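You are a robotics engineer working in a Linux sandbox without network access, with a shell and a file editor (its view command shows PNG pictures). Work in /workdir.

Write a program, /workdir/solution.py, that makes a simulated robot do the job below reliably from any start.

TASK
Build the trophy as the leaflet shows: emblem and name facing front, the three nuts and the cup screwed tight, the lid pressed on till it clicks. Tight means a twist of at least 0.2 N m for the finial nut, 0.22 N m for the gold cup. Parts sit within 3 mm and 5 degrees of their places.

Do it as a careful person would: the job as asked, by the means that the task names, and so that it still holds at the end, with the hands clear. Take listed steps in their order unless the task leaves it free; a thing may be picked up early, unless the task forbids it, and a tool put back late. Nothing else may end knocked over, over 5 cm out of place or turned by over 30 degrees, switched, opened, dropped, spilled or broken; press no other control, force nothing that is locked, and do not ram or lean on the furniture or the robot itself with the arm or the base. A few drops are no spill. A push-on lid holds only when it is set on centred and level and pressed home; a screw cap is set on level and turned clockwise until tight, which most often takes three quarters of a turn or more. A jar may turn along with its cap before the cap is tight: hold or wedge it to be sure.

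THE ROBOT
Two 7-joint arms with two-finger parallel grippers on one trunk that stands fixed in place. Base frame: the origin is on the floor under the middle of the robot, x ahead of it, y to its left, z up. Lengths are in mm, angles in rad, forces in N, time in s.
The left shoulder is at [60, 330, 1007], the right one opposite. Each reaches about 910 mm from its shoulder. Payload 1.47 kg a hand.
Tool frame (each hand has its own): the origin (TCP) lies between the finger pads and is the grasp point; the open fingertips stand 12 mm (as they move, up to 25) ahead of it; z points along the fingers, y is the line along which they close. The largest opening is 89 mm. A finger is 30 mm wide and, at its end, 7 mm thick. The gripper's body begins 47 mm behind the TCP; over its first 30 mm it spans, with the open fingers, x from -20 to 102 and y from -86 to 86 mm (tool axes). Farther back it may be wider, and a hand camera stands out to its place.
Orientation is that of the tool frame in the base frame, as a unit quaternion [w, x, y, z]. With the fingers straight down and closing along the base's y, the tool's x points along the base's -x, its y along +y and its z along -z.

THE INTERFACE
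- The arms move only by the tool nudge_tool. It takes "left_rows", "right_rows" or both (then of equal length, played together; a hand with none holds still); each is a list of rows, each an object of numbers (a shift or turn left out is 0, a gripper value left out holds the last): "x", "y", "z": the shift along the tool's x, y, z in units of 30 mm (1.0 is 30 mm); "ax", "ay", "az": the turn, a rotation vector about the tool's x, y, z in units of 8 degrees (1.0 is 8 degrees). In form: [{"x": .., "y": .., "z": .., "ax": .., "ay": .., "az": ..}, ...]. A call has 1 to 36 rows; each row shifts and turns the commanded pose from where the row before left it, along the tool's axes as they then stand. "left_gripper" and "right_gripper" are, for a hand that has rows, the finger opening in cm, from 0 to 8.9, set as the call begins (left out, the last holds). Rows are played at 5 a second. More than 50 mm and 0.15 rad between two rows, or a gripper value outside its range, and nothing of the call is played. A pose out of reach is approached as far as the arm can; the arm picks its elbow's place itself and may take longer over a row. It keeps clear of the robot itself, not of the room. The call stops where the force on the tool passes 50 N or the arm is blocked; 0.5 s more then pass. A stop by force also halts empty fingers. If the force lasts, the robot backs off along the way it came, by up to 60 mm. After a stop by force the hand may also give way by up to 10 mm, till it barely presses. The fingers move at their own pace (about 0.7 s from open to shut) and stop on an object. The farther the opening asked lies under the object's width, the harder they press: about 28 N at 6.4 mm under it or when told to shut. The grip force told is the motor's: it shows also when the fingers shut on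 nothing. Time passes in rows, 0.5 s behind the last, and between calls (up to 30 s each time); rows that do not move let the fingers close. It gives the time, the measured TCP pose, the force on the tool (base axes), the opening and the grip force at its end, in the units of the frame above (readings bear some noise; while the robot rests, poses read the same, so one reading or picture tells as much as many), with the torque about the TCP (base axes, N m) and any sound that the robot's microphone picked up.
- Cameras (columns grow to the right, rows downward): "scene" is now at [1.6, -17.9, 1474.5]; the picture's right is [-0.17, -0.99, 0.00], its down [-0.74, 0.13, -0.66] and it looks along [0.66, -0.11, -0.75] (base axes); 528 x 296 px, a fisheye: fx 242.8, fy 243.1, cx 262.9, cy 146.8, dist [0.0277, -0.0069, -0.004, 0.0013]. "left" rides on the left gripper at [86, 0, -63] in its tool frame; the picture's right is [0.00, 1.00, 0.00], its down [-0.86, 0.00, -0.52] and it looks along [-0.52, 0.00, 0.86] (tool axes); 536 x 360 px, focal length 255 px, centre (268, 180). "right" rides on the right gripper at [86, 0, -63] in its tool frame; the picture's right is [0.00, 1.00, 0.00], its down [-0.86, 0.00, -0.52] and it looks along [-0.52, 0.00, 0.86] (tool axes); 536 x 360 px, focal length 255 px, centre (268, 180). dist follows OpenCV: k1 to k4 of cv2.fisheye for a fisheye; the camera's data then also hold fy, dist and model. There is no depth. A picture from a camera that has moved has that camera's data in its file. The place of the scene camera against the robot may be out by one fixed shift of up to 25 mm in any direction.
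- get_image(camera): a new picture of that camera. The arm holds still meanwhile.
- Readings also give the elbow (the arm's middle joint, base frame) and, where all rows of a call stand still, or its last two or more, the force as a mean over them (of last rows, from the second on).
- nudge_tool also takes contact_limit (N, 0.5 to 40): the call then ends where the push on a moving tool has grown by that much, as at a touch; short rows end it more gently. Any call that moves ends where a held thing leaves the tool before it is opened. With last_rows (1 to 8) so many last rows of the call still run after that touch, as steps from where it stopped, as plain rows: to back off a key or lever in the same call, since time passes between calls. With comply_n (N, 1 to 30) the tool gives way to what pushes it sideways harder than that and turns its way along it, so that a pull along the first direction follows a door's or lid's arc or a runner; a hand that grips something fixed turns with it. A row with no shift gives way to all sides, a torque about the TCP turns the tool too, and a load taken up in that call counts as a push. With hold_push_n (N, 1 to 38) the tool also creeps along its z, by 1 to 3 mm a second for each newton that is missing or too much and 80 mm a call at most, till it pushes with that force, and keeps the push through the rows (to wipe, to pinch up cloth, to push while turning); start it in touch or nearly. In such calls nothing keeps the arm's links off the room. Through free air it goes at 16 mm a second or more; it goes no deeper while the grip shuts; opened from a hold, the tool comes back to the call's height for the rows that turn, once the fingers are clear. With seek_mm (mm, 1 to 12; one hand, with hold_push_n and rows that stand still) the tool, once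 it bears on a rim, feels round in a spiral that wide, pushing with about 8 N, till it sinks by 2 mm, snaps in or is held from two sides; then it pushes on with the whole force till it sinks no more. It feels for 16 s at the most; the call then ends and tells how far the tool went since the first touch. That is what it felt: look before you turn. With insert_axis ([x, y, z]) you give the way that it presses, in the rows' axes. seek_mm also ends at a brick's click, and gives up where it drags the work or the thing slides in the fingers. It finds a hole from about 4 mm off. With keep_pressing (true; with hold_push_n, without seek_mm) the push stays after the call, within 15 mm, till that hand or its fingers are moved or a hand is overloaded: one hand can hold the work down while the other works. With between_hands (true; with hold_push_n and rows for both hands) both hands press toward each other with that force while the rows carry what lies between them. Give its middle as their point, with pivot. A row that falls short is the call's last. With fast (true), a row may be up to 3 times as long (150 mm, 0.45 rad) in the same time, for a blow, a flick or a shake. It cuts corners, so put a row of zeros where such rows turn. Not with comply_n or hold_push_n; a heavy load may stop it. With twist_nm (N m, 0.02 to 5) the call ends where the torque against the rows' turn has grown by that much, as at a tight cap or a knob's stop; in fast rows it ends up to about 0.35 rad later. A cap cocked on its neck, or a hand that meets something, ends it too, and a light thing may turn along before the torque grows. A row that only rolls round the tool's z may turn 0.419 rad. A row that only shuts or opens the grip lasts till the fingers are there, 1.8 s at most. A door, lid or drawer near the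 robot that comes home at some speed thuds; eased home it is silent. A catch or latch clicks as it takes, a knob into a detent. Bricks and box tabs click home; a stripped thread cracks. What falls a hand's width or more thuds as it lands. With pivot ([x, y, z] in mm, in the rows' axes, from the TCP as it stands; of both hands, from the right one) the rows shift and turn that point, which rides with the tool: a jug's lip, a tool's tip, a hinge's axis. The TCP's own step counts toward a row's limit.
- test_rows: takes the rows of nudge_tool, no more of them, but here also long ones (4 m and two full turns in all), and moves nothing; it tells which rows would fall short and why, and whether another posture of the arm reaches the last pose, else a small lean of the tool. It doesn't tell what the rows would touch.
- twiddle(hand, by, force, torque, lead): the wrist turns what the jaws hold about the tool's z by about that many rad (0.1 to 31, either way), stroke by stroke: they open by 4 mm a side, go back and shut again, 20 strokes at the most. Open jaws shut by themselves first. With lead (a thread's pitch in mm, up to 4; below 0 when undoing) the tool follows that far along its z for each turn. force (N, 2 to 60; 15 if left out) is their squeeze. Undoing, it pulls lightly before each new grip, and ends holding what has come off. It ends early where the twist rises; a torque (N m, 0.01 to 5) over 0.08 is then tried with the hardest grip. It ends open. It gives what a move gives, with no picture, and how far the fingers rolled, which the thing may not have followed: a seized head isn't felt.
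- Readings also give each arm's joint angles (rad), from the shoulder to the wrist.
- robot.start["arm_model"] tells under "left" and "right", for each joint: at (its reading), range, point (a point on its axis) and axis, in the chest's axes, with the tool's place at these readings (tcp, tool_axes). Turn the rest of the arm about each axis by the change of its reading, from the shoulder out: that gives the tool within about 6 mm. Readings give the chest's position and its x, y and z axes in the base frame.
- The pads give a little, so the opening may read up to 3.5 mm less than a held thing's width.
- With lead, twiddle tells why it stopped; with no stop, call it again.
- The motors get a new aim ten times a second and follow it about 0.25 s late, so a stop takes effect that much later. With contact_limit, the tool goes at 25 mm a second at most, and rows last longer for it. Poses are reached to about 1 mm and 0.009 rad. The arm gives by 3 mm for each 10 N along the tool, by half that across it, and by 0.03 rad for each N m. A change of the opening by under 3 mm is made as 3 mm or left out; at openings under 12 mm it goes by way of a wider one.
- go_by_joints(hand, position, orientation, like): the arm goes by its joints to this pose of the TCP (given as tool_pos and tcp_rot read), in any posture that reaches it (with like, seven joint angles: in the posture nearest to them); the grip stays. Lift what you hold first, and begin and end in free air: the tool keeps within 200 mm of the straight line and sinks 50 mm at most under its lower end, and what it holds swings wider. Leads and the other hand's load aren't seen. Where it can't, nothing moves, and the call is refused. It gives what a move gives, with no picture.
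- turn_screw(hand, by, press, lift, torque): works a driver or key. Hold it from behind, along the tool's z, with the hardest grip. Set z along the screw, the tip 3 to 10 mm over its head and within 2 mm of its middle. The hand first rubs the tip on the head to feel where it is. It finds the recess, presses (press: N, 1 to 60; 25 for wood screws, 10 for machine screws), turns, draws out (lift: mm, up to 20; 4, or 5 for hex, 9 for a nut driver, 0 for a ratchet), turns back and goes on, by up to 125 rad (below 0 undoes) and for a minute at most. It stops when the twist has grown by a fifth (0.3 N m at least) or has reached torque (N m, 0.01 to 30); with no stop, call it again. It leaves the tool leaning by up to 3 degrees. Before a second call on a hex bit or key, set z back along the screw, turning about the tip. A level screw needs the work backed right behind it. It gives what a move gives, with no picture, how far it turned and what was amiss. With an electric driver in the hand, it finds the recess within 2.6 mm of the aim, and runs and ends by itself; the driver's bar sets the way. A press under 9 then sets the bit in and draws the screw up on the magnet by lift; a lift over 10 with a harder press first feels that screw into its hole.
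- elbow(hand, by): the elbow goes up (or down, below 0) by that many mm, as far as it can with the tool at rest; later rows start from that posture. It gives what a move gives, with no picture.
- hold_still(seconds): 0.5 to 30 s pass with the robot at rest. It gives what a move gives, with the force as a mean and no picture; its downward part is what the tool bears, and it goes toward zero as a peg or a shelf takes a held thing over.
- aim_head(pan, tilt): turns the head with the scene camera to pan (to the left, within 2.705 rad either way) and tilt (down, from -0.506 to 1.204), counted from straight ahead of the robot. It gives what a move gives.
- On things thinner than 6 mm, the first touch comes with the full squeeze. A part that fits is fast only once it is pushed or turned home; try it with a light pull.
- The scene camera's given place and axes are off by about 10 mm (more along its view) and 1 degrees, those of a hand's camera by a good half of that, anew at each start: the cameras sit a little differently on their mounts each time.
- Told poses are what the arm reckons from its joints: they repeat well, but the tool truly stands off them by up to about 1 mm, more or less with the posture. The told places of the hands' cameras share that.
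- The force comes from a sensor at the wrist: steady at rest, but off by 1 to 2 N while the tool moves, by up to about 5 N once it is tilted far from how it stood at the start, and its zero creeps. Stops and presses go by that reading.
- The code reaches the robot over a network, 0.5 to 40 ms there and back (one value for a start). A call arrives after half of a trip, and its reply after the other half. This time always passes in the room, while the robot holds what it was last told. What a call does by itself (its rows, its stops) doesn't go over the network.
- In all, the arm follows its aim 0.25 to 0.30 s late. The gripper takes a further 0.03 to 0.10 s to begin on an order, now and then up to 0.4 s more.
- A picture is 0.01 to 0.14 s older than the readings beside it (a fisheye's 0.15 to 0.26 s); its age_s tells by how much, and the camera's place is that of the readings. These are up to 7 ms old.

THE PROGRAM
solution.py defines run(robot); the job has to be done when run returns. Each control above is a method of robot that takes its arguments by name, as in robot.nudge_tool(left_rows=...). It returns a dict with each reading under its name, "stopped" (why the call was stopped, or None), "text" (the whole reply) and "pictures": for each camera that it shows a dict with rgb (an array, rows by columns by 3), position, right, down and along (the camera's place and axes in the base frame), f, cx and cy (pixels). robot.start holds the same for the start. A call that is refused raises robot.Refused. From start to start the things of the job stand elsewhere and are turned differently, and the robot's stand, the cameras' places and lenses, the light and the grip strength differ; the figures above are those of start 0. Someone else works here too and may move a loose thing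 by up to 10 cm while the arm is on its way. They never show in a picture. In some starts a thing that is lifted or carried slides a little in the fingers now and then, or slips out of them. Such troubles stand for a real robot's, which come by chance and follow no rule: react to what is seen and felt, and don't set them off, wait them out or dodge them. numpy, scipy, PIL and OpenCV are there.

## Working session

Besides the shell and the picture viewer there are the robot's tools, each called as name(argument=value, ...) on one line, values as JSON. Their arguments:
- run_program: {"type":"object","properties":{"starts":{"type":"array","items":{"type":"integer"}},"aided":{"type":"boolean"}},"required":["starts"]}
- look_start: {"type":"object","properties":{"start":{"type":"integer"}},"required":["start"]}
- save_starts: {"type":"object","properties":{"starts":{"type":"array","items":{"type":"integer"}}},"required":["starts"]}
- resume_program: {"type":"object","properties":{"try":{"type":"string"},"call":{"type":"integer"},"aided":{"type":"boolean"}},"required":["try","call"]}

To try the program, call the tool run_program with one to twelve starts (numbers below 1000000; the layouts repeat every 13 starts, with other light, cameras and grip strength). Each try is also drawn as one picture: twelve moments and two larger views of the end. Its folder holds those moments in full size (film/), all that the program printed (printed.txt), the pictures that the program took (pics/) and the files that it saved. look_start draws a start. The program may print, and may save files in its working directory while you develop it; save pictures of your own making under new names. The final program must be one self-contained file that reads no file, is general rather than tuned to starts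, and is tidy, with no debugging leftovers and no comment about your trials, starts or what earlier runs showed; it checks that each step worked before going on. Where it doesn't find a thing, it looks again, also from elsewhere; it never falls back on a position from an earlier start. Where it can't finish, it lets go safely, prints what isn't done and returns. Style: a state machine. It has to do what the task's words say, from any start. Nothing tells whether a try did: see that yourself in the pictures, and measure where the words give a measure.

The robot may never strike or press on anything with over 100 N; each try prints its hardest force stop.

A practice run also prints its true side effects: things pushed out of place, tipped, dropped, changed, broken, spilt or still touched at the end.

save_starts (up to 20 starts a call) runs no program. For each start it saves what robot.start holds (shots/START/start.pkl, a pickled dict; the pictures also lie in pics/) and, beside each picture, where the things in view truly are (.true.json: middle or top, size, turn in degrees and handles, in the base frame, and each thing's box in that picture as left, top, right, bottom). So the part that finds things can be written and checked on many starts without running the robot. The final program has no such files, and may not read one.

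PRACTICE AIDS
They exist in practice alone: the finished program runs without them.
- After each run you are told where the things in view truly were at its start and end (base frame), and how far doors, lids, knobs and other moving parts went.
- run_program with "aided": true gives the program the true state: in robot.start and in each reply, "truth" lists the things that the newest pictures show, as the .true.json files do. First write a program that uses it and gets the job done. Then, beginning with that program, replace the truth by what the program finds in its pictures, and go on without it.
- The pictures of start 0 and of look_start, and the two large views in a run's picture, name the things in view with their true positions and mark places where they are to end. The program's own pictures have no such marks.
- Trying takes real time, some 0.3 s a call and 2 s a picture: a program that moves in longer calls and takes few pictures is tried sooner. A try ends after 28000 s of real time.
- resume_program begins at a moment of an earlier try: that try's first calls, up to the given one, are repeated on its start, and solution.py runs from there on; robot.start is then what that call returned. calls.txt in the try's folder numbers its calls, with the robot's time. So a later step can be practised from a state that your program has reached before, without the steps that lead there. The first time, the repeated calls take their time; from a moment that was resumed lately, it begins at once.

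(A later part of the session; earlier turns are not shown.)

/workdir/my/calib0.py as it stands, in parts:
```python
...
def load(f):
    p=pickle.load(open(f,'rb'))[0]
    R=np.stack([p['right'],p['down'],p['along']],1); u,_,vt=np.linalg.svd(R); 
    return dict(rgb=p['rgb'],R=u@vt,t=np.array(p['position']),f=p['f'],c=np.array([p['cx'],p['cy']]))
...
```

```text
move left [640 260 930] err [ 0.3  0.2 -0.1] [-0.25 -0.24  0.06] F [0.1, 0.1, 0.1] w 88.8 None t 19.8 []
     [0.3, 0.387, -0.131, 1.667, -0.176, 1.059, 1.489]
move left [780 280 930] err [ 0.5 -0.2 -0.3] [ 0.14  0.06 -0.08] F [0.2, 0.3, -0.1] w 88.8 None t 22.4 []
     [-0.044, 0.557, 0.133, 1.635, -0.267, 0.374, 0.265]
move left [690 300 930] err [-0.6  0.  -0.2] [ 0.    0.   -0.11] F [-0.4, -0.3, -0.3] w 88.8 None t 24.0 []
     [-0.096, 0.595, 0.204, 1.335, -0.122, 1.223, 0.113]
move left [ 440  330 1040] err [ 0.1 -0.5  0.6] [ 0.11 -0.11  0.  ] F [0.0, -0.2, 0.4] w 88.8 None t 26.1 []
move right [ 690 -400 1010] err [ 0.1 -1.4 -0.4] [ 0.07  0.19 -0.13] F [0.1, -0.7, 0.9] w 88.8 None t 28.2 []
     [-0.063, 0.262, -0.059, 1.719, 0.038, 0.778, -0.049]
move right [ 720 -140 1010] err [-0.4  1.5  0.7] [-0.   -0.3   0.06] F [0.1, -0.2, 1.8] w 88.8 None t 30.3 []
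     [0.208, 0.414, 0.096, 1.532, -0.072, 0.756, 0.065]
move right [ 640 -230  930] err [-0.2 -0.5  0.1] [0.27 0.07 0.36] F [-0.4, 0.2, 0.6] w 88.8 None t 33.1 []
     [-0.187, 0.415, 0.34, 1.651, 0.086, 1.056, -1.405]
move right [ 640 -260  930] err [ 0.   0.5 -0.5] [-0.2   0.05 -0.52] F [0.2, -0.4, -0.8] w 88.8 None t 37.9 []
     [0.305, 0.393, -0.133, 1.656, -0.183, 1.07, 1.501]
move right [ 780 -280  930] err [0.7 0.  1.5] [0.12 0.03 0.4 ] F [0.2, -0.9, 2.1] w 88.8 None t 40.5 []
     [-0.051, 0.555, 0.14, 1.634, -0.264, 0.375, 0.258]
move right [ 690 -300  930] err [-1.1 -0.5 -0.7] [-0.34 -0.11 -0.46] F [0.3, 0.2, -0.1] w 88.8 None t 42.3 []
     [-0.096, 0.592, 0.204, 1.344, -0.126, 1.218, 0.126]
move right [ 440 -330 1040] err [ 0.3 -1.1 -0.5] [0.11 0.   0.23] F [-0.1, -0.1, 0.2] w 88.8 None t 44.4 []

start 9: the program ran to its end; ended at 44 s after 28 calls; force stops 0; side effects: none; picture: runs/010_start9/film.png
truly, at the start (base frame, mm): gold ring middle [596.0, 19.0, 746.0], turned -80.0 degrees; gold ring middle [605.0, 101.0, 746.0], turned -59.0 degrees; blue column middle [746.0, 110.0, 775.0], turned -111.0 degrees; gold ring middle [601.0, 164.0, 746.0], turned -108.0 degrees; gold ring middle [703.0, 171.0, 746.0], turned -93.0 degrees; blue column middle [758.0, 174.0, 775.0], turned -113.0 degrees; gold ring middle [606.0, 300.0, 746.0], turned -95.0 degrees; gold ring middle [658.0, 235.0, 746.0], turned -66.0 degrees; green column middle [762.0, 300.0, 775.0], turned -83.0 degrees; emblem medallion middle [678.0, 323.0, 768.0], turned -93.0 degrees; name plate middle [607.0, 396.0, 763.0], turned -104.0 degrees; trophy deck middle [787.0, -233.0, 774.0], turned -99.0 degrees; cup stem middle [579.0, -224.0, 753.0],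 turned -84.0 degrees; green collar middle [652.0, -276.0, 745.0], turned -99.0 degrees; finial nut middle [609.0, -42.0, 753.0], turned -117.0 degrees; finial nut middle [645.0, -163.0, 753.0], turned -75.0 degrees
truly, at the end (base frame, mm): gold ring middle [596.0, 19.0, 746.0], turned -80.0 degrees; gold ring middle [605.0, 101.0, 746.0], turned -59.0 degrees; blue column middle [746.0, 110.0, 775.0], turned -111.0 degrees; gold ring middle [601.0, 164.0, 746.0], turned -108.0 degrees; gold ring middle [703.0, 171.0, 746.0], turned -93.0 degrees; blue column middle [758.0, 174.0, 775.0], turned -113.0 degrees; gold ring middle [606.0, 300.0, 746.0], turned -95.0 degrees; gold ring middle [658.0, 235.0, 746.0], turned -66.0 degrees; green column middle [762.0, 300.0, 775.0], turned -83.0 degrees; emblem medallion middle [678.0, 323.0, 768.0], turned -93.0 degrees; name plate middle [607.0, 396.0, 763.0], turned -104.0 degrees; trophy deck middle [787.0, -233.0, 774.0], turned -99.0 degrees; cup stem middle [579.0, -224.0, 753.0], turned -84.0 degrees; green collar middle [652.0, -276.0, 745.0], turned -99.0 degrees; finial nut middle [592.0, -167.0, 753.0], turned -106.0 degrees; gold cup middle [828.0, -400.0, 773.0], turned -83.0 degrees
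[0.016, -0.337, -0.016, 2.171, -0.003, 1.306, 0.0] 3.8 None [440.2, 330.4, 1039.8]
[0.007, -0.339, -0.007, 2.175, 0.0, 1.304, 0.002] 7.2 None [439.9, -330.4, 1039.8]
move left [ 690  400 1010] err [-0.7  0.8  0.9] [ 0.32  0.09 -0.03] F [0.0, -0.2, 0.3] w 88.8 None t 10.0 []
     [-0.049, 0.258, -0.073, 1.723, 0.037, 0.778, -0.051]
move left [ 720  140 1010] err [ 1.  -0.3  0.9] [-0.26 -0.01  0.23] F [0.0, 0.2, 0.2] w 88.8 None t 12.0 []
     [0.213, 0.421, 0.084, 1.52, -0.059, 0.768, 0.061]
move left [640 230 930] err [-0.4  0.7 -0.3] [ 0.13  0.04 -0.03] F [-0.3, 0.3, 0.6] w 88.8 None t 14.7 []
     [-0.173, 0.414, 0.326, 1.651, 0.086, 1.054, -1.4]
move left [640 260 930] err [ 0.8 -0.6 -0.5] [ 0.03 -0.01 -0.22] F [0.0, 0.0, 0.5] w 88.8 None t 20.2 []
     [0.311, 0.391, -0.14, 1.66, -0.175, 1.063, 1.484]
move left [780 280 930] err [-0.1  1.4  0.6] [-0.22 -0.19 -0.07] F [0.1, -0.4, 0.1] w 88.8 None t 22.8 []
     [-0.047, 0.552, 0.131, 1.642, -0.257, 0.365, 0.258]
move left [690 300 930] err [-0.3 -0.6  0.1] [ 0.11 -0.11  0.11] F [-0.1, 0.3, 0.6] w 88.8 None t 24.4 []
     [-0.091, 0.593, 0.199, 1.335, -0.119, 1.222, 0.117]
move left [ 440  330 1040] err [ 0.2 -1.1  0.8] [0.   0.23 0.23] F [0.1, -0.1, 0.3] w 88.8 None t 26.5 []
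move right [ 690 -400 1010] err [-0.5 -0.5 -1.7] [-0.15  0.31 -0.17] F [0.5, -0.1, -0.2] w 88.8 None t 28.6 []
     [-0.056, 0.264, -0.065, 1.721, 0.033, 0.78, -0.045]
move right [ 720 -140 1010] err [ 0.6 -0.6  1.8] [-0.18 -0.29 -0.22] F [0.7, -0.5, 0.4] w 88.8 None t 30.6 []
     [0.211, 0.415, 0.087, 1.525, -0.072, 0.763, 0.065]
move right [ 640 -230  930] err [-0.6  1.  -0.8] [ 0.51 -0.02  0.36] F [0.3, 0.3, 0.0] w 88.8 None t 33.2 []
     [-0.183, 0.415, 0.337, 1.653, 0.093, 1.052, -1.408]
move right [ 640 -260  930] err [-0.1 -0.4  0.6] [-0.14  0.59 -0.16] F [0.3, -0.2, 0.1] w 88.8 None t 37.9 []
     [0.305, 0.396, -0.136, 1.648, -0.176, 1.084, 1.485]
move right [ 780 -280  930] err [ 0.7 -0.2  0.9] [-0.29 -0.19  0.15] F [-0.1, -0.4, 0.2] w 88.8 None t 40.6 []
     [-0.038, 0.555, 0.126, 1.635, -0.274, 0.368, 0.271]
move right [ 690 -300  930] err [-0.7  0.6 -0.4] [0.34 0.11 0.23] F [0.1, -0.1, -0.6] w 88.8 None t 42.2 []
     [-0.099, 0.595, 0.208, 1.335, -0.117, 1.223, 0.11]
move right [ 440 -330 1040] err [-0.1  2.  -0.5] [-0.23 -0.34 -0.23] F [0.3, 0.0, -0.1] w 88.8 None t 44.3 []

start 11: the program ran to its end; ended at 46 s after 28 calls; force stops 0; side effects: none; picture: runs/010_start11/film.png
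truly, at the start (base frame, mm): gold ring middle [622.0, 119.0, 746.0], turned -75.0 degrees; gold ring middle [584.0, 13.0, 746.0], turned -80.0 degrees; blue column middle [755.0, 140.0, 775.0], turned -73.0 degrees; gold ring middle [623.0, 184.0, 746.0], turned -99.0 degrees; gold ring middle [699.0, 126.0, 746.0], turned -101.0 degrees; blue column middle [737.0, 204.0, 775.0], turned -103.0 degrees; gold ring middle [592.0, 297.0, 746.0], turned -87.0 degrees; gold ring middle [652.0, 270.0, 746.0], turned -81.0 degrees; green column middle [741.0, 280.0, 775.0], turned -94.0 degrees; emblem medallion middle [750.0, 343.0, 768.0], turned -76.0 degrees; name plate middle [655.0, 363.0, 763.0], turned -99.0 degrees; trophy deck middle [739.0, -240.0, 774.0], turned -88.0 degrees; cup stem middle [582.0, -331.0, 753.0], turned -90.0 degrees; green collar middle [608.0, -414.0, 745.0], turned -74.0 degrees; finial nut middle [607.0, -53.0, 753.0], turned -119.0 degrees; finial nut middle [621.0, -122.0, 753.0], turned -74.0 degrees
truly, at the end (base frame, mm): gold ring middle [622.0, 119.0, 746.0], turned -75.0 degrees; gold ring middle [584.0, 13.0, 746.0], turned -80.0 degrees; blue column middle [755.0, 140.0, 775.0], turned -73.0 degrees; gold ring middle [623.0, 184.0, 746.0], turned -99.0 degrees; gold ring middle [699.0, 126.0, 746.0], turned -101.0 degrees; blue column middle [737.0, 204.0, 775.0], turned -103.0 degrees; gold ring middle [592.0, 297.0, 746.0], turned -87.0 degrees; gold ring middle [652.0, 270.0, 746.0], turned -81.0 degrees; green column middle [741.0, 280.0, 775.0], turned -94.0 degrees; emblem medallion middle [750.0, 343.0, 768.0], turned -76.0 degrees; name plate middle [655.0, 363.0, 763.0], turned -99.0 degrees; trophy deck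 middle [739.0, -240.0, 774.0], turned -88.0 degrees; cup stem middle [582.0, -331.0, 753.0], turned -90.0 degrees; green collar middle [608.0, -414.0, 745.0], turned -74.0 degrees; finial nut middle [603.0, -262.0, 753.0], turned -83.0 degrees; gold cup middle [893.0, -347.0, 773.0], turned -81.0 degrees
[-0.038, -0.337, 0.035, 2.171, 0.009, 1.306, -0.007] 3.5 None [439.9, 329.8, 1039.5]
[0.003, -0.335, -0.002, 2.169, -0.002, 1.307, 0.0] 6.9 None [439.9, -330.0, 1039.7]
move left [ 690  400 1010] err [0.  0.1 0. ] [-0.14  0.3  -0.12] F [0.1, -0.1, -0.1] w 88.8 None t 9.1 []
     [-0.094, 0.262, -0.023, 1.717, 0.026, 0.784, -0.044]
move left [ 720  140 1010] err [0.7 0.  0.5] [ 0.07 -0.28  0.2 ] F [0.2, 0.3, 0.3] w 88.8 None t 11.1 []
     [0.183, 0.417, 0.122, 1.529, -0.093, 0.759, 0.077]
move left [640 230 930] err [-0.3 -0.2 -0.1] [-0.02  0.15 -0.45] F [0.1, -0.2, 0.0] w 88.8 None t 13.8 []
     [-0.209, 0.421, 0.372, 1.648, 0.065, 1.056, -1.393]
move left [640 260 930] err [ 0.   0.3 -0.3] [-0.26 -0.26  0.22] F [-0.1, 0.1, -0.3] w 88.8 None t 18.8 []
     [0.279, 0.386, -0.103, 1.667, -0.19, 1.061, 1.501]
move left [780 280 930] err [-0.3 -0.8  0. ] [0.51 0.06 0.28] F [0.3, 0.2, 0.2] w 88.8 None t 21.4 []
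     [-0.047, 0.555, 0.14, 1.635, -0.3, 0.377, 0.297]
move left [690 300 930] err [ 0.4  0.9 -0.5] [-0.46 -0.11 -0.11] F [0.3, 0.0, -0.1] w 88.8 None t 23.0 []
     [-0.119, 0.6, 0.229, 1.332, -0.127, 1.223, 0.115]
move left [ 440  330 1040] err [-0.8  0.2  1.2] [0.   0.23 0.  ] F [0.5, -0.1, 0.4] w 88.8 None t 25.1 []
move right [ 690 -400 1010] err [-0.5 -0.9  0.8] [-0.05 -0.05 -0.15] F [-1.0, 0.8, 0.0] w 88.8 None t 27.9 []
     [-0.058, 0.258, -0.063, 1.724, 0.038, 0.773, -0.049]
move right [ 720 -140 1010] err [ 1.3 -2.1 -0.1] [0.29 0.22 0.02] F [-0.9, 1.2, 0.3] w 88.8 None t 30.7 []
     [0.202, 0.422, 0.094, 1.52, -0.056, 0.768, 0.051]
move right [ 640 -230  930] err [-0.8  1.4 -0.6] [-0.14 -0.12  0.01] F [0.1, 0.4, 0.4] w 88.8 None t 34.1 []
     [-0.175, 0.414, 0.333, 1.655, 0.079, 1.051, -1.391]
move right [ 640 -260  930] err [1.1 0.5 0.1] [ 0.26 -0.25 -0.16] F [-0.6, 0.5, 0.2] w 88.8 None t 39.0 []
     [0.305, 0.389, -0.136, 1.662, -0.175, 1.061, 1.491]
move right [ 780 -280  930] err [-0.3  0.3 -0.1] [-0.25  0.39  0.04] F [-1.2, 1.0, 0.0] w 88.8 None t 41.9 []
     [-0.038, 0.555, 0.127, 1.634, -0.264, 0.38, 0.265]
move right [ 690 -300  930] err [ 0.1  0.5 -0.3] [ 0.   -0.46  0.23] F [-0.3, 0.4, -0.2] w 88.8 None t 43.5 []
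     [-0.093, 0.592, 0.201, 1.342, -0.12, 1.213, 0.112]
move right [ 440 -330 1040] err [-0.2 -0.1  1.2] [0.11 0.34 0.11] F [-0.2, 0.4, 0.4] w 88.8 None t 45.7 []
```

```bash
cd /workdir; ls; ls my runs; cat my/lib0.py; cat my/calib0.py
```

```text
my
pics
runs
shots
solution.py
start0
my:
cal0.pkl
calib0.py
geo.py
lib0.py
meas.py
scenes.png
show.py
v.png
v2.png

runs:
002_start1
003_start0
004_start0
005_start0
006_start0
007_start0
008_start0
009_start0
010_start0
010_start1
010_start11
010_start2
010_start3
010_start4
010_start5
010_start6
010_start8
010_start9
import numpy as np, cv2, math, pickle
from scipy.spatial.transform import Rotation as Rot
DOWN = np.diag([-1., 1., -1.])
def Rz(a): return Rot.from_euler('z', a, degrees=True).as_matrix()
def Ry(a): return Rot.from_euler('y', a, degrees=True).as_matrix()
def Rx(a): return Rot.from_euler('x', a, degrees=True).as_matrix()
def ori(yaw=0, pitch=0): return Rz(yaw) @ Ry(-pitch) @ DOWN
def q2R(q): return Rot.from_quat([q[1], q[2], q[3], q[0]]).as_matrix()
def R2q(R):
    q = Rot.from_matrix(R).as_quat(); return [float(q[3]), float(q[0]), float(q[1]), float(q[2])]
class B:
    def __init__(s, robot):
        s.r = robot; s.last = robot.start; s.log = []
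    def pose(s, h):
        return np.array(s.last[h + '_tool_pos'], float), q2R(s.last[h + '_tcp_rot'])
    def rows(s, h, p, R, step=40, rot=0.13):
        p0, R0 = s.pose(h); p = np.array(p, float)
        w = Rot.from_matrix(R0.T @ R).as_rotvec()
        n = max(1, math.ceil(max(np.linalg.norm(p - p0) / step, np.linalg.norm(w) / rot)))
        out = []
        for i in range(n):
            Ri = R0 @ Rot.from_rotvec(w * i / n).as_matrix()
            d = Ri.T @ (p - p0) / n / 30; a = w / n / math.radians(8)
            out.append(dict(x=float(d[0]), y=float(d[1]), z=float(d[2]), ax=float(a[0]), ay=float(a[1]), az=float(a[2])))
        return out
    def call(s, name, **kw):
        r = getattr(s.r, name)(**kw)
        if 'left_tool_pos' in r: s.last = r
        return r
    def move(s, h, p, R, step=40, grip=None, **kw):
        a = {h + '_rows': s.rows(h, p, R, step)}
        if grip is not None: a[h + '_gripper'] = grip / 10
        r = s.call('nudge_tool', **a, **kw)
        q, Q = s.pose(h)
        print('move', h, np.round(p, 1), 'err', np.round(q - p, 1), np.round(np.degrees(Rot.from_matrix(Q @ R.T).as_rotvec()), 2), 'F', r[h + '_force'], 'w', r[h+'_width'], r['stopped'], 't', r['t'], list(r.get('pictures', {})))
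        return r
    def pic(s, cam, name):
        r = s.r.get_image(camera=cam)
        p = r['pictures'][cam]
        pickle.dump((p, r.get('truth'), {k: v for k, v in s.last.items() if k != 'pictures'}), open(name + '.pkl', 'wb'))
        return r
def aim(az, th=0): return Rz(az) @ Ry(-th) @ np.diag([1., -1., -1.])
def turn_out(b, h):
    j7 = b.last[h + '_joint angles'][6]
    sgn = 1 if h == 'left' else -1
    tot = np.sign(j7) * sgn * math.pi
    r = b.call('nudge_tool', **{h + '_rows': [dict(az=float(tot / 8 / math.radians(8)))] * 8})
    print('turned', h, j7, r[h + '_joint angles'], r[h + '_tcp_rot'], r['stopped'])
import numpy as np, cv2, pickle, glob, json
from scipy.spatial.transform import Rotation as Rot
from scipy.optimize import least_squares
from scipy import ndimage as ndi
def load(f):
    p=pickle.load(open(f,'rb'))[0]
    R=np.stack([p['right'],p['down'],p['along']],1); u,_,vt=np.linalg.svd(R); 
    return dict(rgb=p['rgb'],R=u@vt,t=np.array(p['position']),f=p['f'],c=np.array([p['cx'],p['cy']]))
def corr(v,x):
    w=dict(v); w['R']=v['R']@Rot.from_rotvec(x[3:6]).as_matrix(); w['t']=v['t']+v['R']@x[:3]
    if len(x)>6: w['f']=v['f']*(1+x[6])
    return w
def proj(v,P):
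    q=(np.asarray(P,float)-v['t'])@v['R']; return v['c']+v['f']*q[...,:2]/q[...,2:]-0.5
def onz(v,uv,z):
    uv=np.asarray(uv,float)+0.5
    d=np.concatenate([(uv-v['c'])/v['f'],np.ones(uv.shape[:-1]+(1,))],-1)@v['R'].T
    return v['t']+d*((z-v['t'][2])/d[...,2:])
def rect(v,c,z,half,res=0.25,yaw=0):
    g=np.arange(-half,half+1e-6,res); a,b=np.meshgrid(-g,-g,indexing='ij')
    cs,sn=np.cos(yaw),np.sin(yaw)
    P=np.stack([c[0]+a*cs-b*sn,c[1]+a*sn+b*cs,np.full_like(a,z)],-1); uv=proj(v,P).astype(np.float32)
    return cv2.remap(v['rgb'],uv[...,0],uv[...,1],cv2.INTER_CUBIC),P
def hole(v,P,search=12):
    im,G=rect(v,P,P[2],search+8,0.5); g=np.log(im.max(2).astype(float)+8)
    yy,xx=np.mgrid[-16:17,-16:17]*0.5; r=np.hypot(xx,yy)
    k=((r>6)&(r<8))/((r>6)&(r<8)).sum()-(r<4)/(r<4).sum()
    s=cv2.filter2D(g,-1,k)[16:-16,16:-16]; i,j=np.unravel_index(s.argmax(),s.shape)
    if s[i,j]<0.5: return None
    c=G[i+16,j+16].copy()
    for it in range(3):
        a=np.linspace(0,2*np.pi,36,endpoint=False); d=np.stack([np.cos(a),np.sin(a),0*a],1); rr=np.arange(2.5,7.6,0.1)
        uv=proj(v,c+d[:,None]*rr[None,:,None]); pr=ndi.map_coordinates(v['rgb'].max(2).astype(float),[uv[...,1],uv[...,0]],order=3)
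        gr=np.maximum(np.gradient(pr,axis=1),0)**3; e=(gr*rr).sum(1)/(gr.sum(1)+1e-9)
        A=np.c_[d[:,:2],np.ones(36)]; x=np.linalg.lstsq(A,e,rcond=None)[0]; c[:2]+=x[:2]
    return proj(v,c),x[2],np.std(A@x-e)
if __name__=='__main__':
  out={}
  for side,pts in (('l',[(610,43,752),(735,105,752),(643,120,752),(604,177,752),(590,259,752),(687,255,752),(805,133,810),(742,160,810),(768,261,810)]),('r',[(610,43,752),(735,105,752),(643,120,752),(604,177,752),(805,133,810),(742,160,810),(612,-295,766),(675,-383,750)])):
    V=[load(f) for f in sorted(glob.glob(f'../runs/007_start0/{side}[0-9]*.pkl'))]
    pts=np.array(pts,float); x=np.zeros(6); P=pts.copy()
    for it in range(3):
        obs=[]
        for i,v in enumerate(V):
            w=corr(v,x)
            for j,p in enumerate(P):
                uv=proj(w,p)
                if not(12<uv[0]<524 and 12<uv[1]<348): continue
                h=hole(w,p,14 if it==0 else 4)
                if h and h[2]<0.3: obs.append((i,j,h[0],h[1],h[2]))
        def res(z):
            Q=z[6:].reshape(-1,3); W=[corr(v,z[:6]) for v in V]
            return np.concatenate([proj(W[i],Q[j])-uv for i,j,uv,_,_ in obs]+[(Q-pts).ravel()*0.02])
        s=least_squares(res,np.r_[x,P.ravel()],loss='soft_l1',f_scale=0.5,x_scale='jac'); x=s.x[:6]; P=s.x[6:].reshape(-1,3)
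    print(side,len(obs),'rms',np.median(np.abs(s.fun)),np.round(x[:3],2),np.round(np.degrees(x[3:]),2)); print(np.round(P-pts,2))
    for j in range(len(P)): print(j,np.round([o[3] for o in obs if o[1]==j],2))
    r=s.fun[:2*len(obs)].reshape(-1,2)
    for i in range(len(V)):
        m=[k for k,o in enumerate(obs) if o[0]==i]
        if m: print('view',i,len(m),np.round(r[m].mean(0),2),np.round(r[m].std(0),2))
    out[side]=x
  pickle.dump(out,open('cal0.pkl','wb'))
```

View /workdir/start0/pics/000_scene.png

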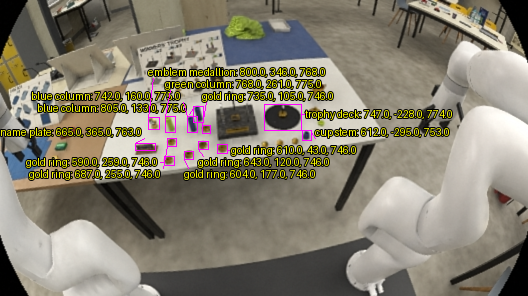

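```bash
cd /workdir; cat my/show.py; cat my/meas.py; cat solution.py | tail -30; ls runs/010_start1 runs/010_start1/pics; python3 - <<'E'
import pickle,numpy as np,cv2
ims=[]
for h in 'lr':
    row=[]
    for i in range(6):
        p=pickle.load(open(f'runs/010_start1/{h}{i:02d}.pkl','rb'))[0]
        row.append(p['rgb'])
    ims+= [np.hstack(row[:3]),np.hstack(row[3:])]
cv2.imwrite('my/v.png',np.vstack(ims)[...,::-1])
E
```

```text
import sys, cv2, numpy as np
# usage: show.py out scale cols files...   (hand pictures are turned upright)
out, sc, cols = sys.argv[1], float(sys.argv[2]), int(sys.argv[3])
ims = []
for f in sys.argv[4:]:
    im = cv2.imread(f)

    im = cv2.resize(im, (int(536*sc), int(360*sc)), interpolation=cv2.INTER_CUBIC)
    cv2.putText(im, f.split('/')[-1], (4, 14), 0, 0.5, (0, 0, 255), 1)
    ims.append(im)
while len(ims) % cols: ims.append(ims[0]*0)
cv2.imwrite(out, np.vstack([np.hstack(ims[i:i+cols]) for i in range(0, len(ims), cols)]))
from calib0 import *
cal=pickle.load(open('cal0.pkl','rb'))
L=[corr(load(f),cal['l']) for f in sorted(glob.glob('../runs/007_start0/l[0-9]*.pkl'))]
R=[corr(load(f),cal['r']) for f in sorted(glob.glob('../runs/007_start0/r[0-9]*.pkl'))]
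R4=[corr(load(f),cal['r']) for f in sorted(glob.glob('../runs/004_start0/r[0-9]*.pkl'))]
R3=[corr(load(f'../runs/003_start0/a{i}.pkl'),cal['r']) for i in (3,4)]
L3=[corr(load(f'../runs/003_start0/a{i}.pkl'),cal['l']) for i in (0,1,2)]
def vrect(v,c,hw,z0,z1,res=0.2,az=None,gamma=1):
    """vertical plane through c facing the camera, with mm ticks"""
    d=np.array(c[:2])-v['t'][:2]; d/=np.linalg.norm(d)
    if az is not None: d=np.array([np.cos(np.radians(az)),np.sin(np.radians(az))])
    r=np.array([d[1],-d[0]])
    a=np.arange(-hw,hw+1e-6,res); z=np.arange(z1,z0-1e-6,-res); Z,A=np.meshgrid(z,a,indexing='ij')
    P=np.stack([c[0]+A*r[0],c[1]+A*r[1],Z],-1); uv=proj(v,P).astype(np.float32)
    im=cv2.remap(v['rgb'],uv[...,0],uv[...,1],cv2.INTER_CUBIC)[...,::-1].copy()
    im=(255*(im/255.)**gamma).astype(np.uint8)
    for zz in range(int(np.ceil(z0/5)*5),int(z1)+1,5):
        y=int(round((z1-zz)/res)); cv2.line(im,(0,y),(10,y),(0,0,255),1)
        if zz%10==0: cv2.putText(im,str(zz),(12,y+4),0,0.35,(0,0,255),1)
        for aa in range(-int(hw//5*5),int(hw)+1,5): cv2.circle(im,(int(round((aa+hw)/res)),y),1 if aa==0 else 0,(255,0,255),-1)
    return im
def hrect(v,c,z,half,res=0.25,yaw=0,gamma=1,step=10):
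    im=rect(v,c,z,half,res,yaw)[0][...,::-1].copy(); im=(255*(im/255.)**gamma).astype(np.uint8)
    for a in range(-int(half//step*step),int(half)+1,step):
        for b in range(-int(half//step*step),int(half)+1,step): cv2.circle(im,(int(round((half-b)/res)),int(round((half-a)/res))),1,(255,0,255) if a and b else (0,255,0),-1)
    return im
def tile(ims,cols):
    h=max(i.shape[0] for i in ims); w=max(i.shape[1] for i in ims)
    ims=[cv2.copyMakeBorder(i,0,h-i.shape[0]+2,0,w-i.shape[1]+2,cv2.BORDER_CONSTANT) for i in ims]
    while len(ims)%cols: ims.append(ims[0]*0)
    return np.vstack([np.hstack(ims[i:i+cols]) for i in range(0,len(ims),cols)])
        if 'left_tool_pos' in r: s.last = r
        return r
    def move(s, h, p, R, step=40, grip=None, **kw):
        a = {h + '_rows': s.rows(h, p, R, step)}
        if grip is not None: a[h + '_gripper'] = grip / 10
        r = s.call('nudge_tool', **a, **kw)
        q, Q = s.pose(h)
        print('move', h, np.round(p, 1), 'err', np.round(q - p, 1), np.round(np.degrees(Rot.from_matrix(Q @ R.T).as_rotvec()), 2), 'F', r[h + '_force'], 'w', r[h+'_width'], r['stopped'], 't', r['t'], list(r.get('pictures', {})))
        return r
    def pic(s, cam, name):
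        r = s.r.get_image(camera=cam)
        p = r['pictures'][cam]
        pickle.dump((p, r.get('truth'), {k: v for k, v in s.last.items() if k != 'pictures'}), open(name + '.pkl', 'wb'))
        return r
def aim(az, th=0): return Rz(az) @ Ry(-th) @ np.diag([1., -1., -1.])
def turn_out(b, h):
    j7 = b.last[h + '_joint angles'][6]
    sgn = 1 if h == 'left' else -1
    tot = np.sign(j7) * sgn * math.pi
    r = b.call('nudge_tool', **{h + '_rows': [dict(az=float(tot / 8 / math.radians(8)))] * 8})
    print('turned', h, j7, r[h + '_joint angles'], r[h + '_tcp_rot'], r['stopped'])
def run(robot):
    b = B(robot)
    for h,sg in (('left',1),('right',-1)):
        r=b.call('go_by_joints', hand=h, position=[440,330*sg,1040], orientation=R2q(aim(0,0)), like=[0,-0.2,0,2.0,0,1.2,0])
        print(r[h+'_joint angles'], r['t'], r['stopped'], r[h+'_tool_pos'])
    for h,sg in (('left',1),('right',-1)):
        for n,(p,az,th) in enumerate([([690,400,1010],5,22),([720,140,1010],-15,25),([640,230,930],-85,12),([640,260,930],70,12),([780,280,930],0,34),([690,300,930],0,0)]):
            r=b.move(h,[p[0],p[1]*sg,p[2]],aim(az*sg,th)); print('    ',r[h+'_joint angles']); b.pic(h,h[0]+'%02d'%n)
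        b.move(h,[440,330*sg,1040],aim(0,0))
runs/010_start1:
calls.txt
film
film.png
l00.pkl
l01.pkl
l02.pkl
l03.pkl
l04.pkl
l05.pkl
pics
printed.txt
r00.pkl
r01.pkl
r02.pkl
r03.pkl
r04.pkl
r05.pkl
solution.py

runs/010_start1/pics:
000_left.json
000_left.png
000_right.json
000_right.png
000_scene.json
000_scene.png
005_left.json
005_left.png
007_left.json
007_left.png
010_left.json
010_left.png
012_left.json
012_left.png
015_left.json
015_left.png
017_left.json
017_left.png
021_right.json
021_right.png
023_right.json
023_right.png
025_right.json
025_right.png
028_right.json
028_right.png
030_right.json
030_right.png
032_right.json
032_right.png
```

View /workdir/my/v.png

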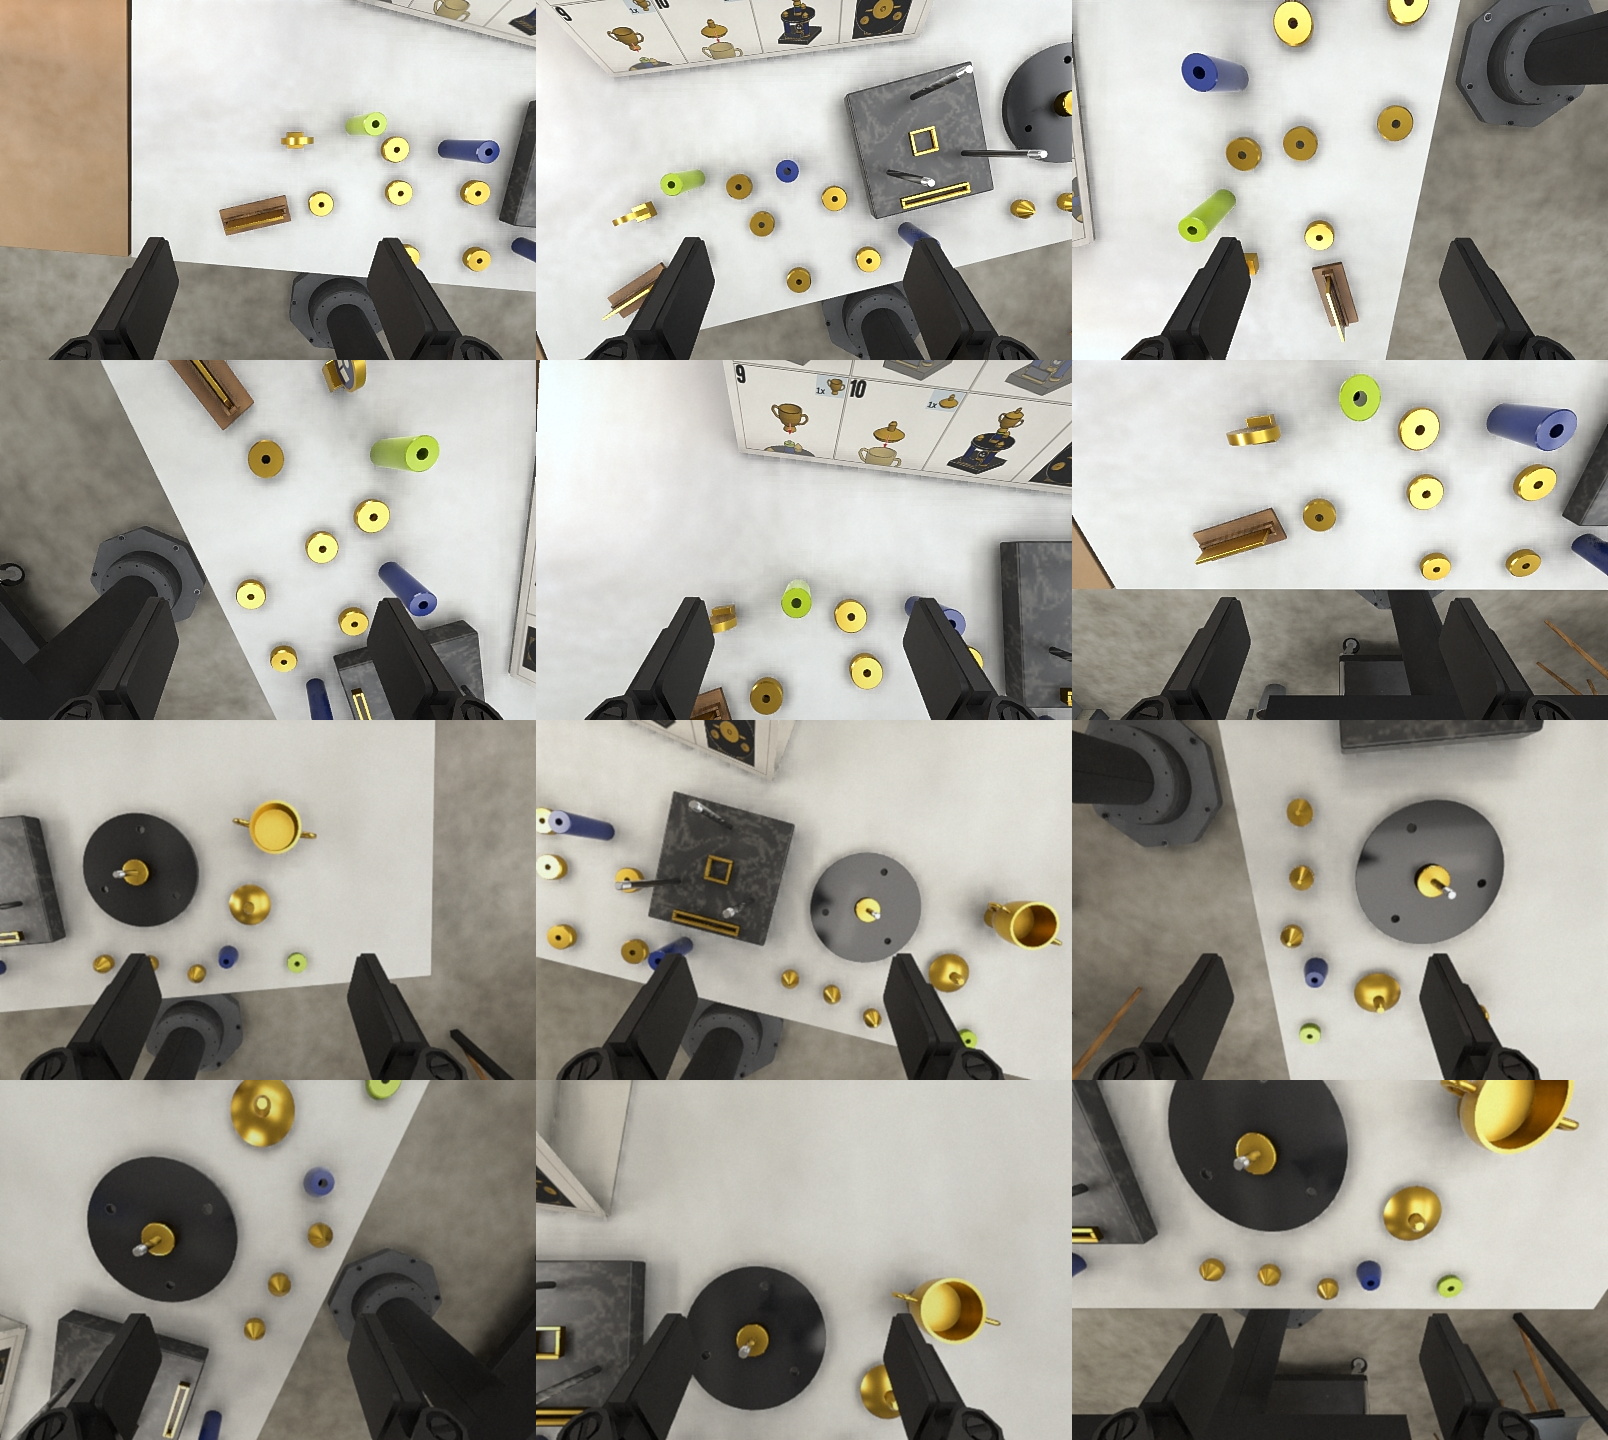

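```bash
cd /workdir; python3 - <<'E'
import pickle,numpy as np,cv2
S=[0,2,3,4,5,6,8,9,11]
for nm,out in (('l01','my/v.png'),('r00','my/v2.png')):
    ims=[]
    for s in S:
        p=pickle.load(open(f'runs/010_start{s}/{nm}.pkl','rb'))[0]
        im=p['rgb'][...,::-1].copy(); cv2.putText(im,str(s),(4,20),0,0.7,(0,0,255),2); ims.append(im)
    cv2.imwrite(out,np.vstack([np.hstack(ims[i:i+3]) for i in (0,3,6)]))
E
```

```text
(no output)
```

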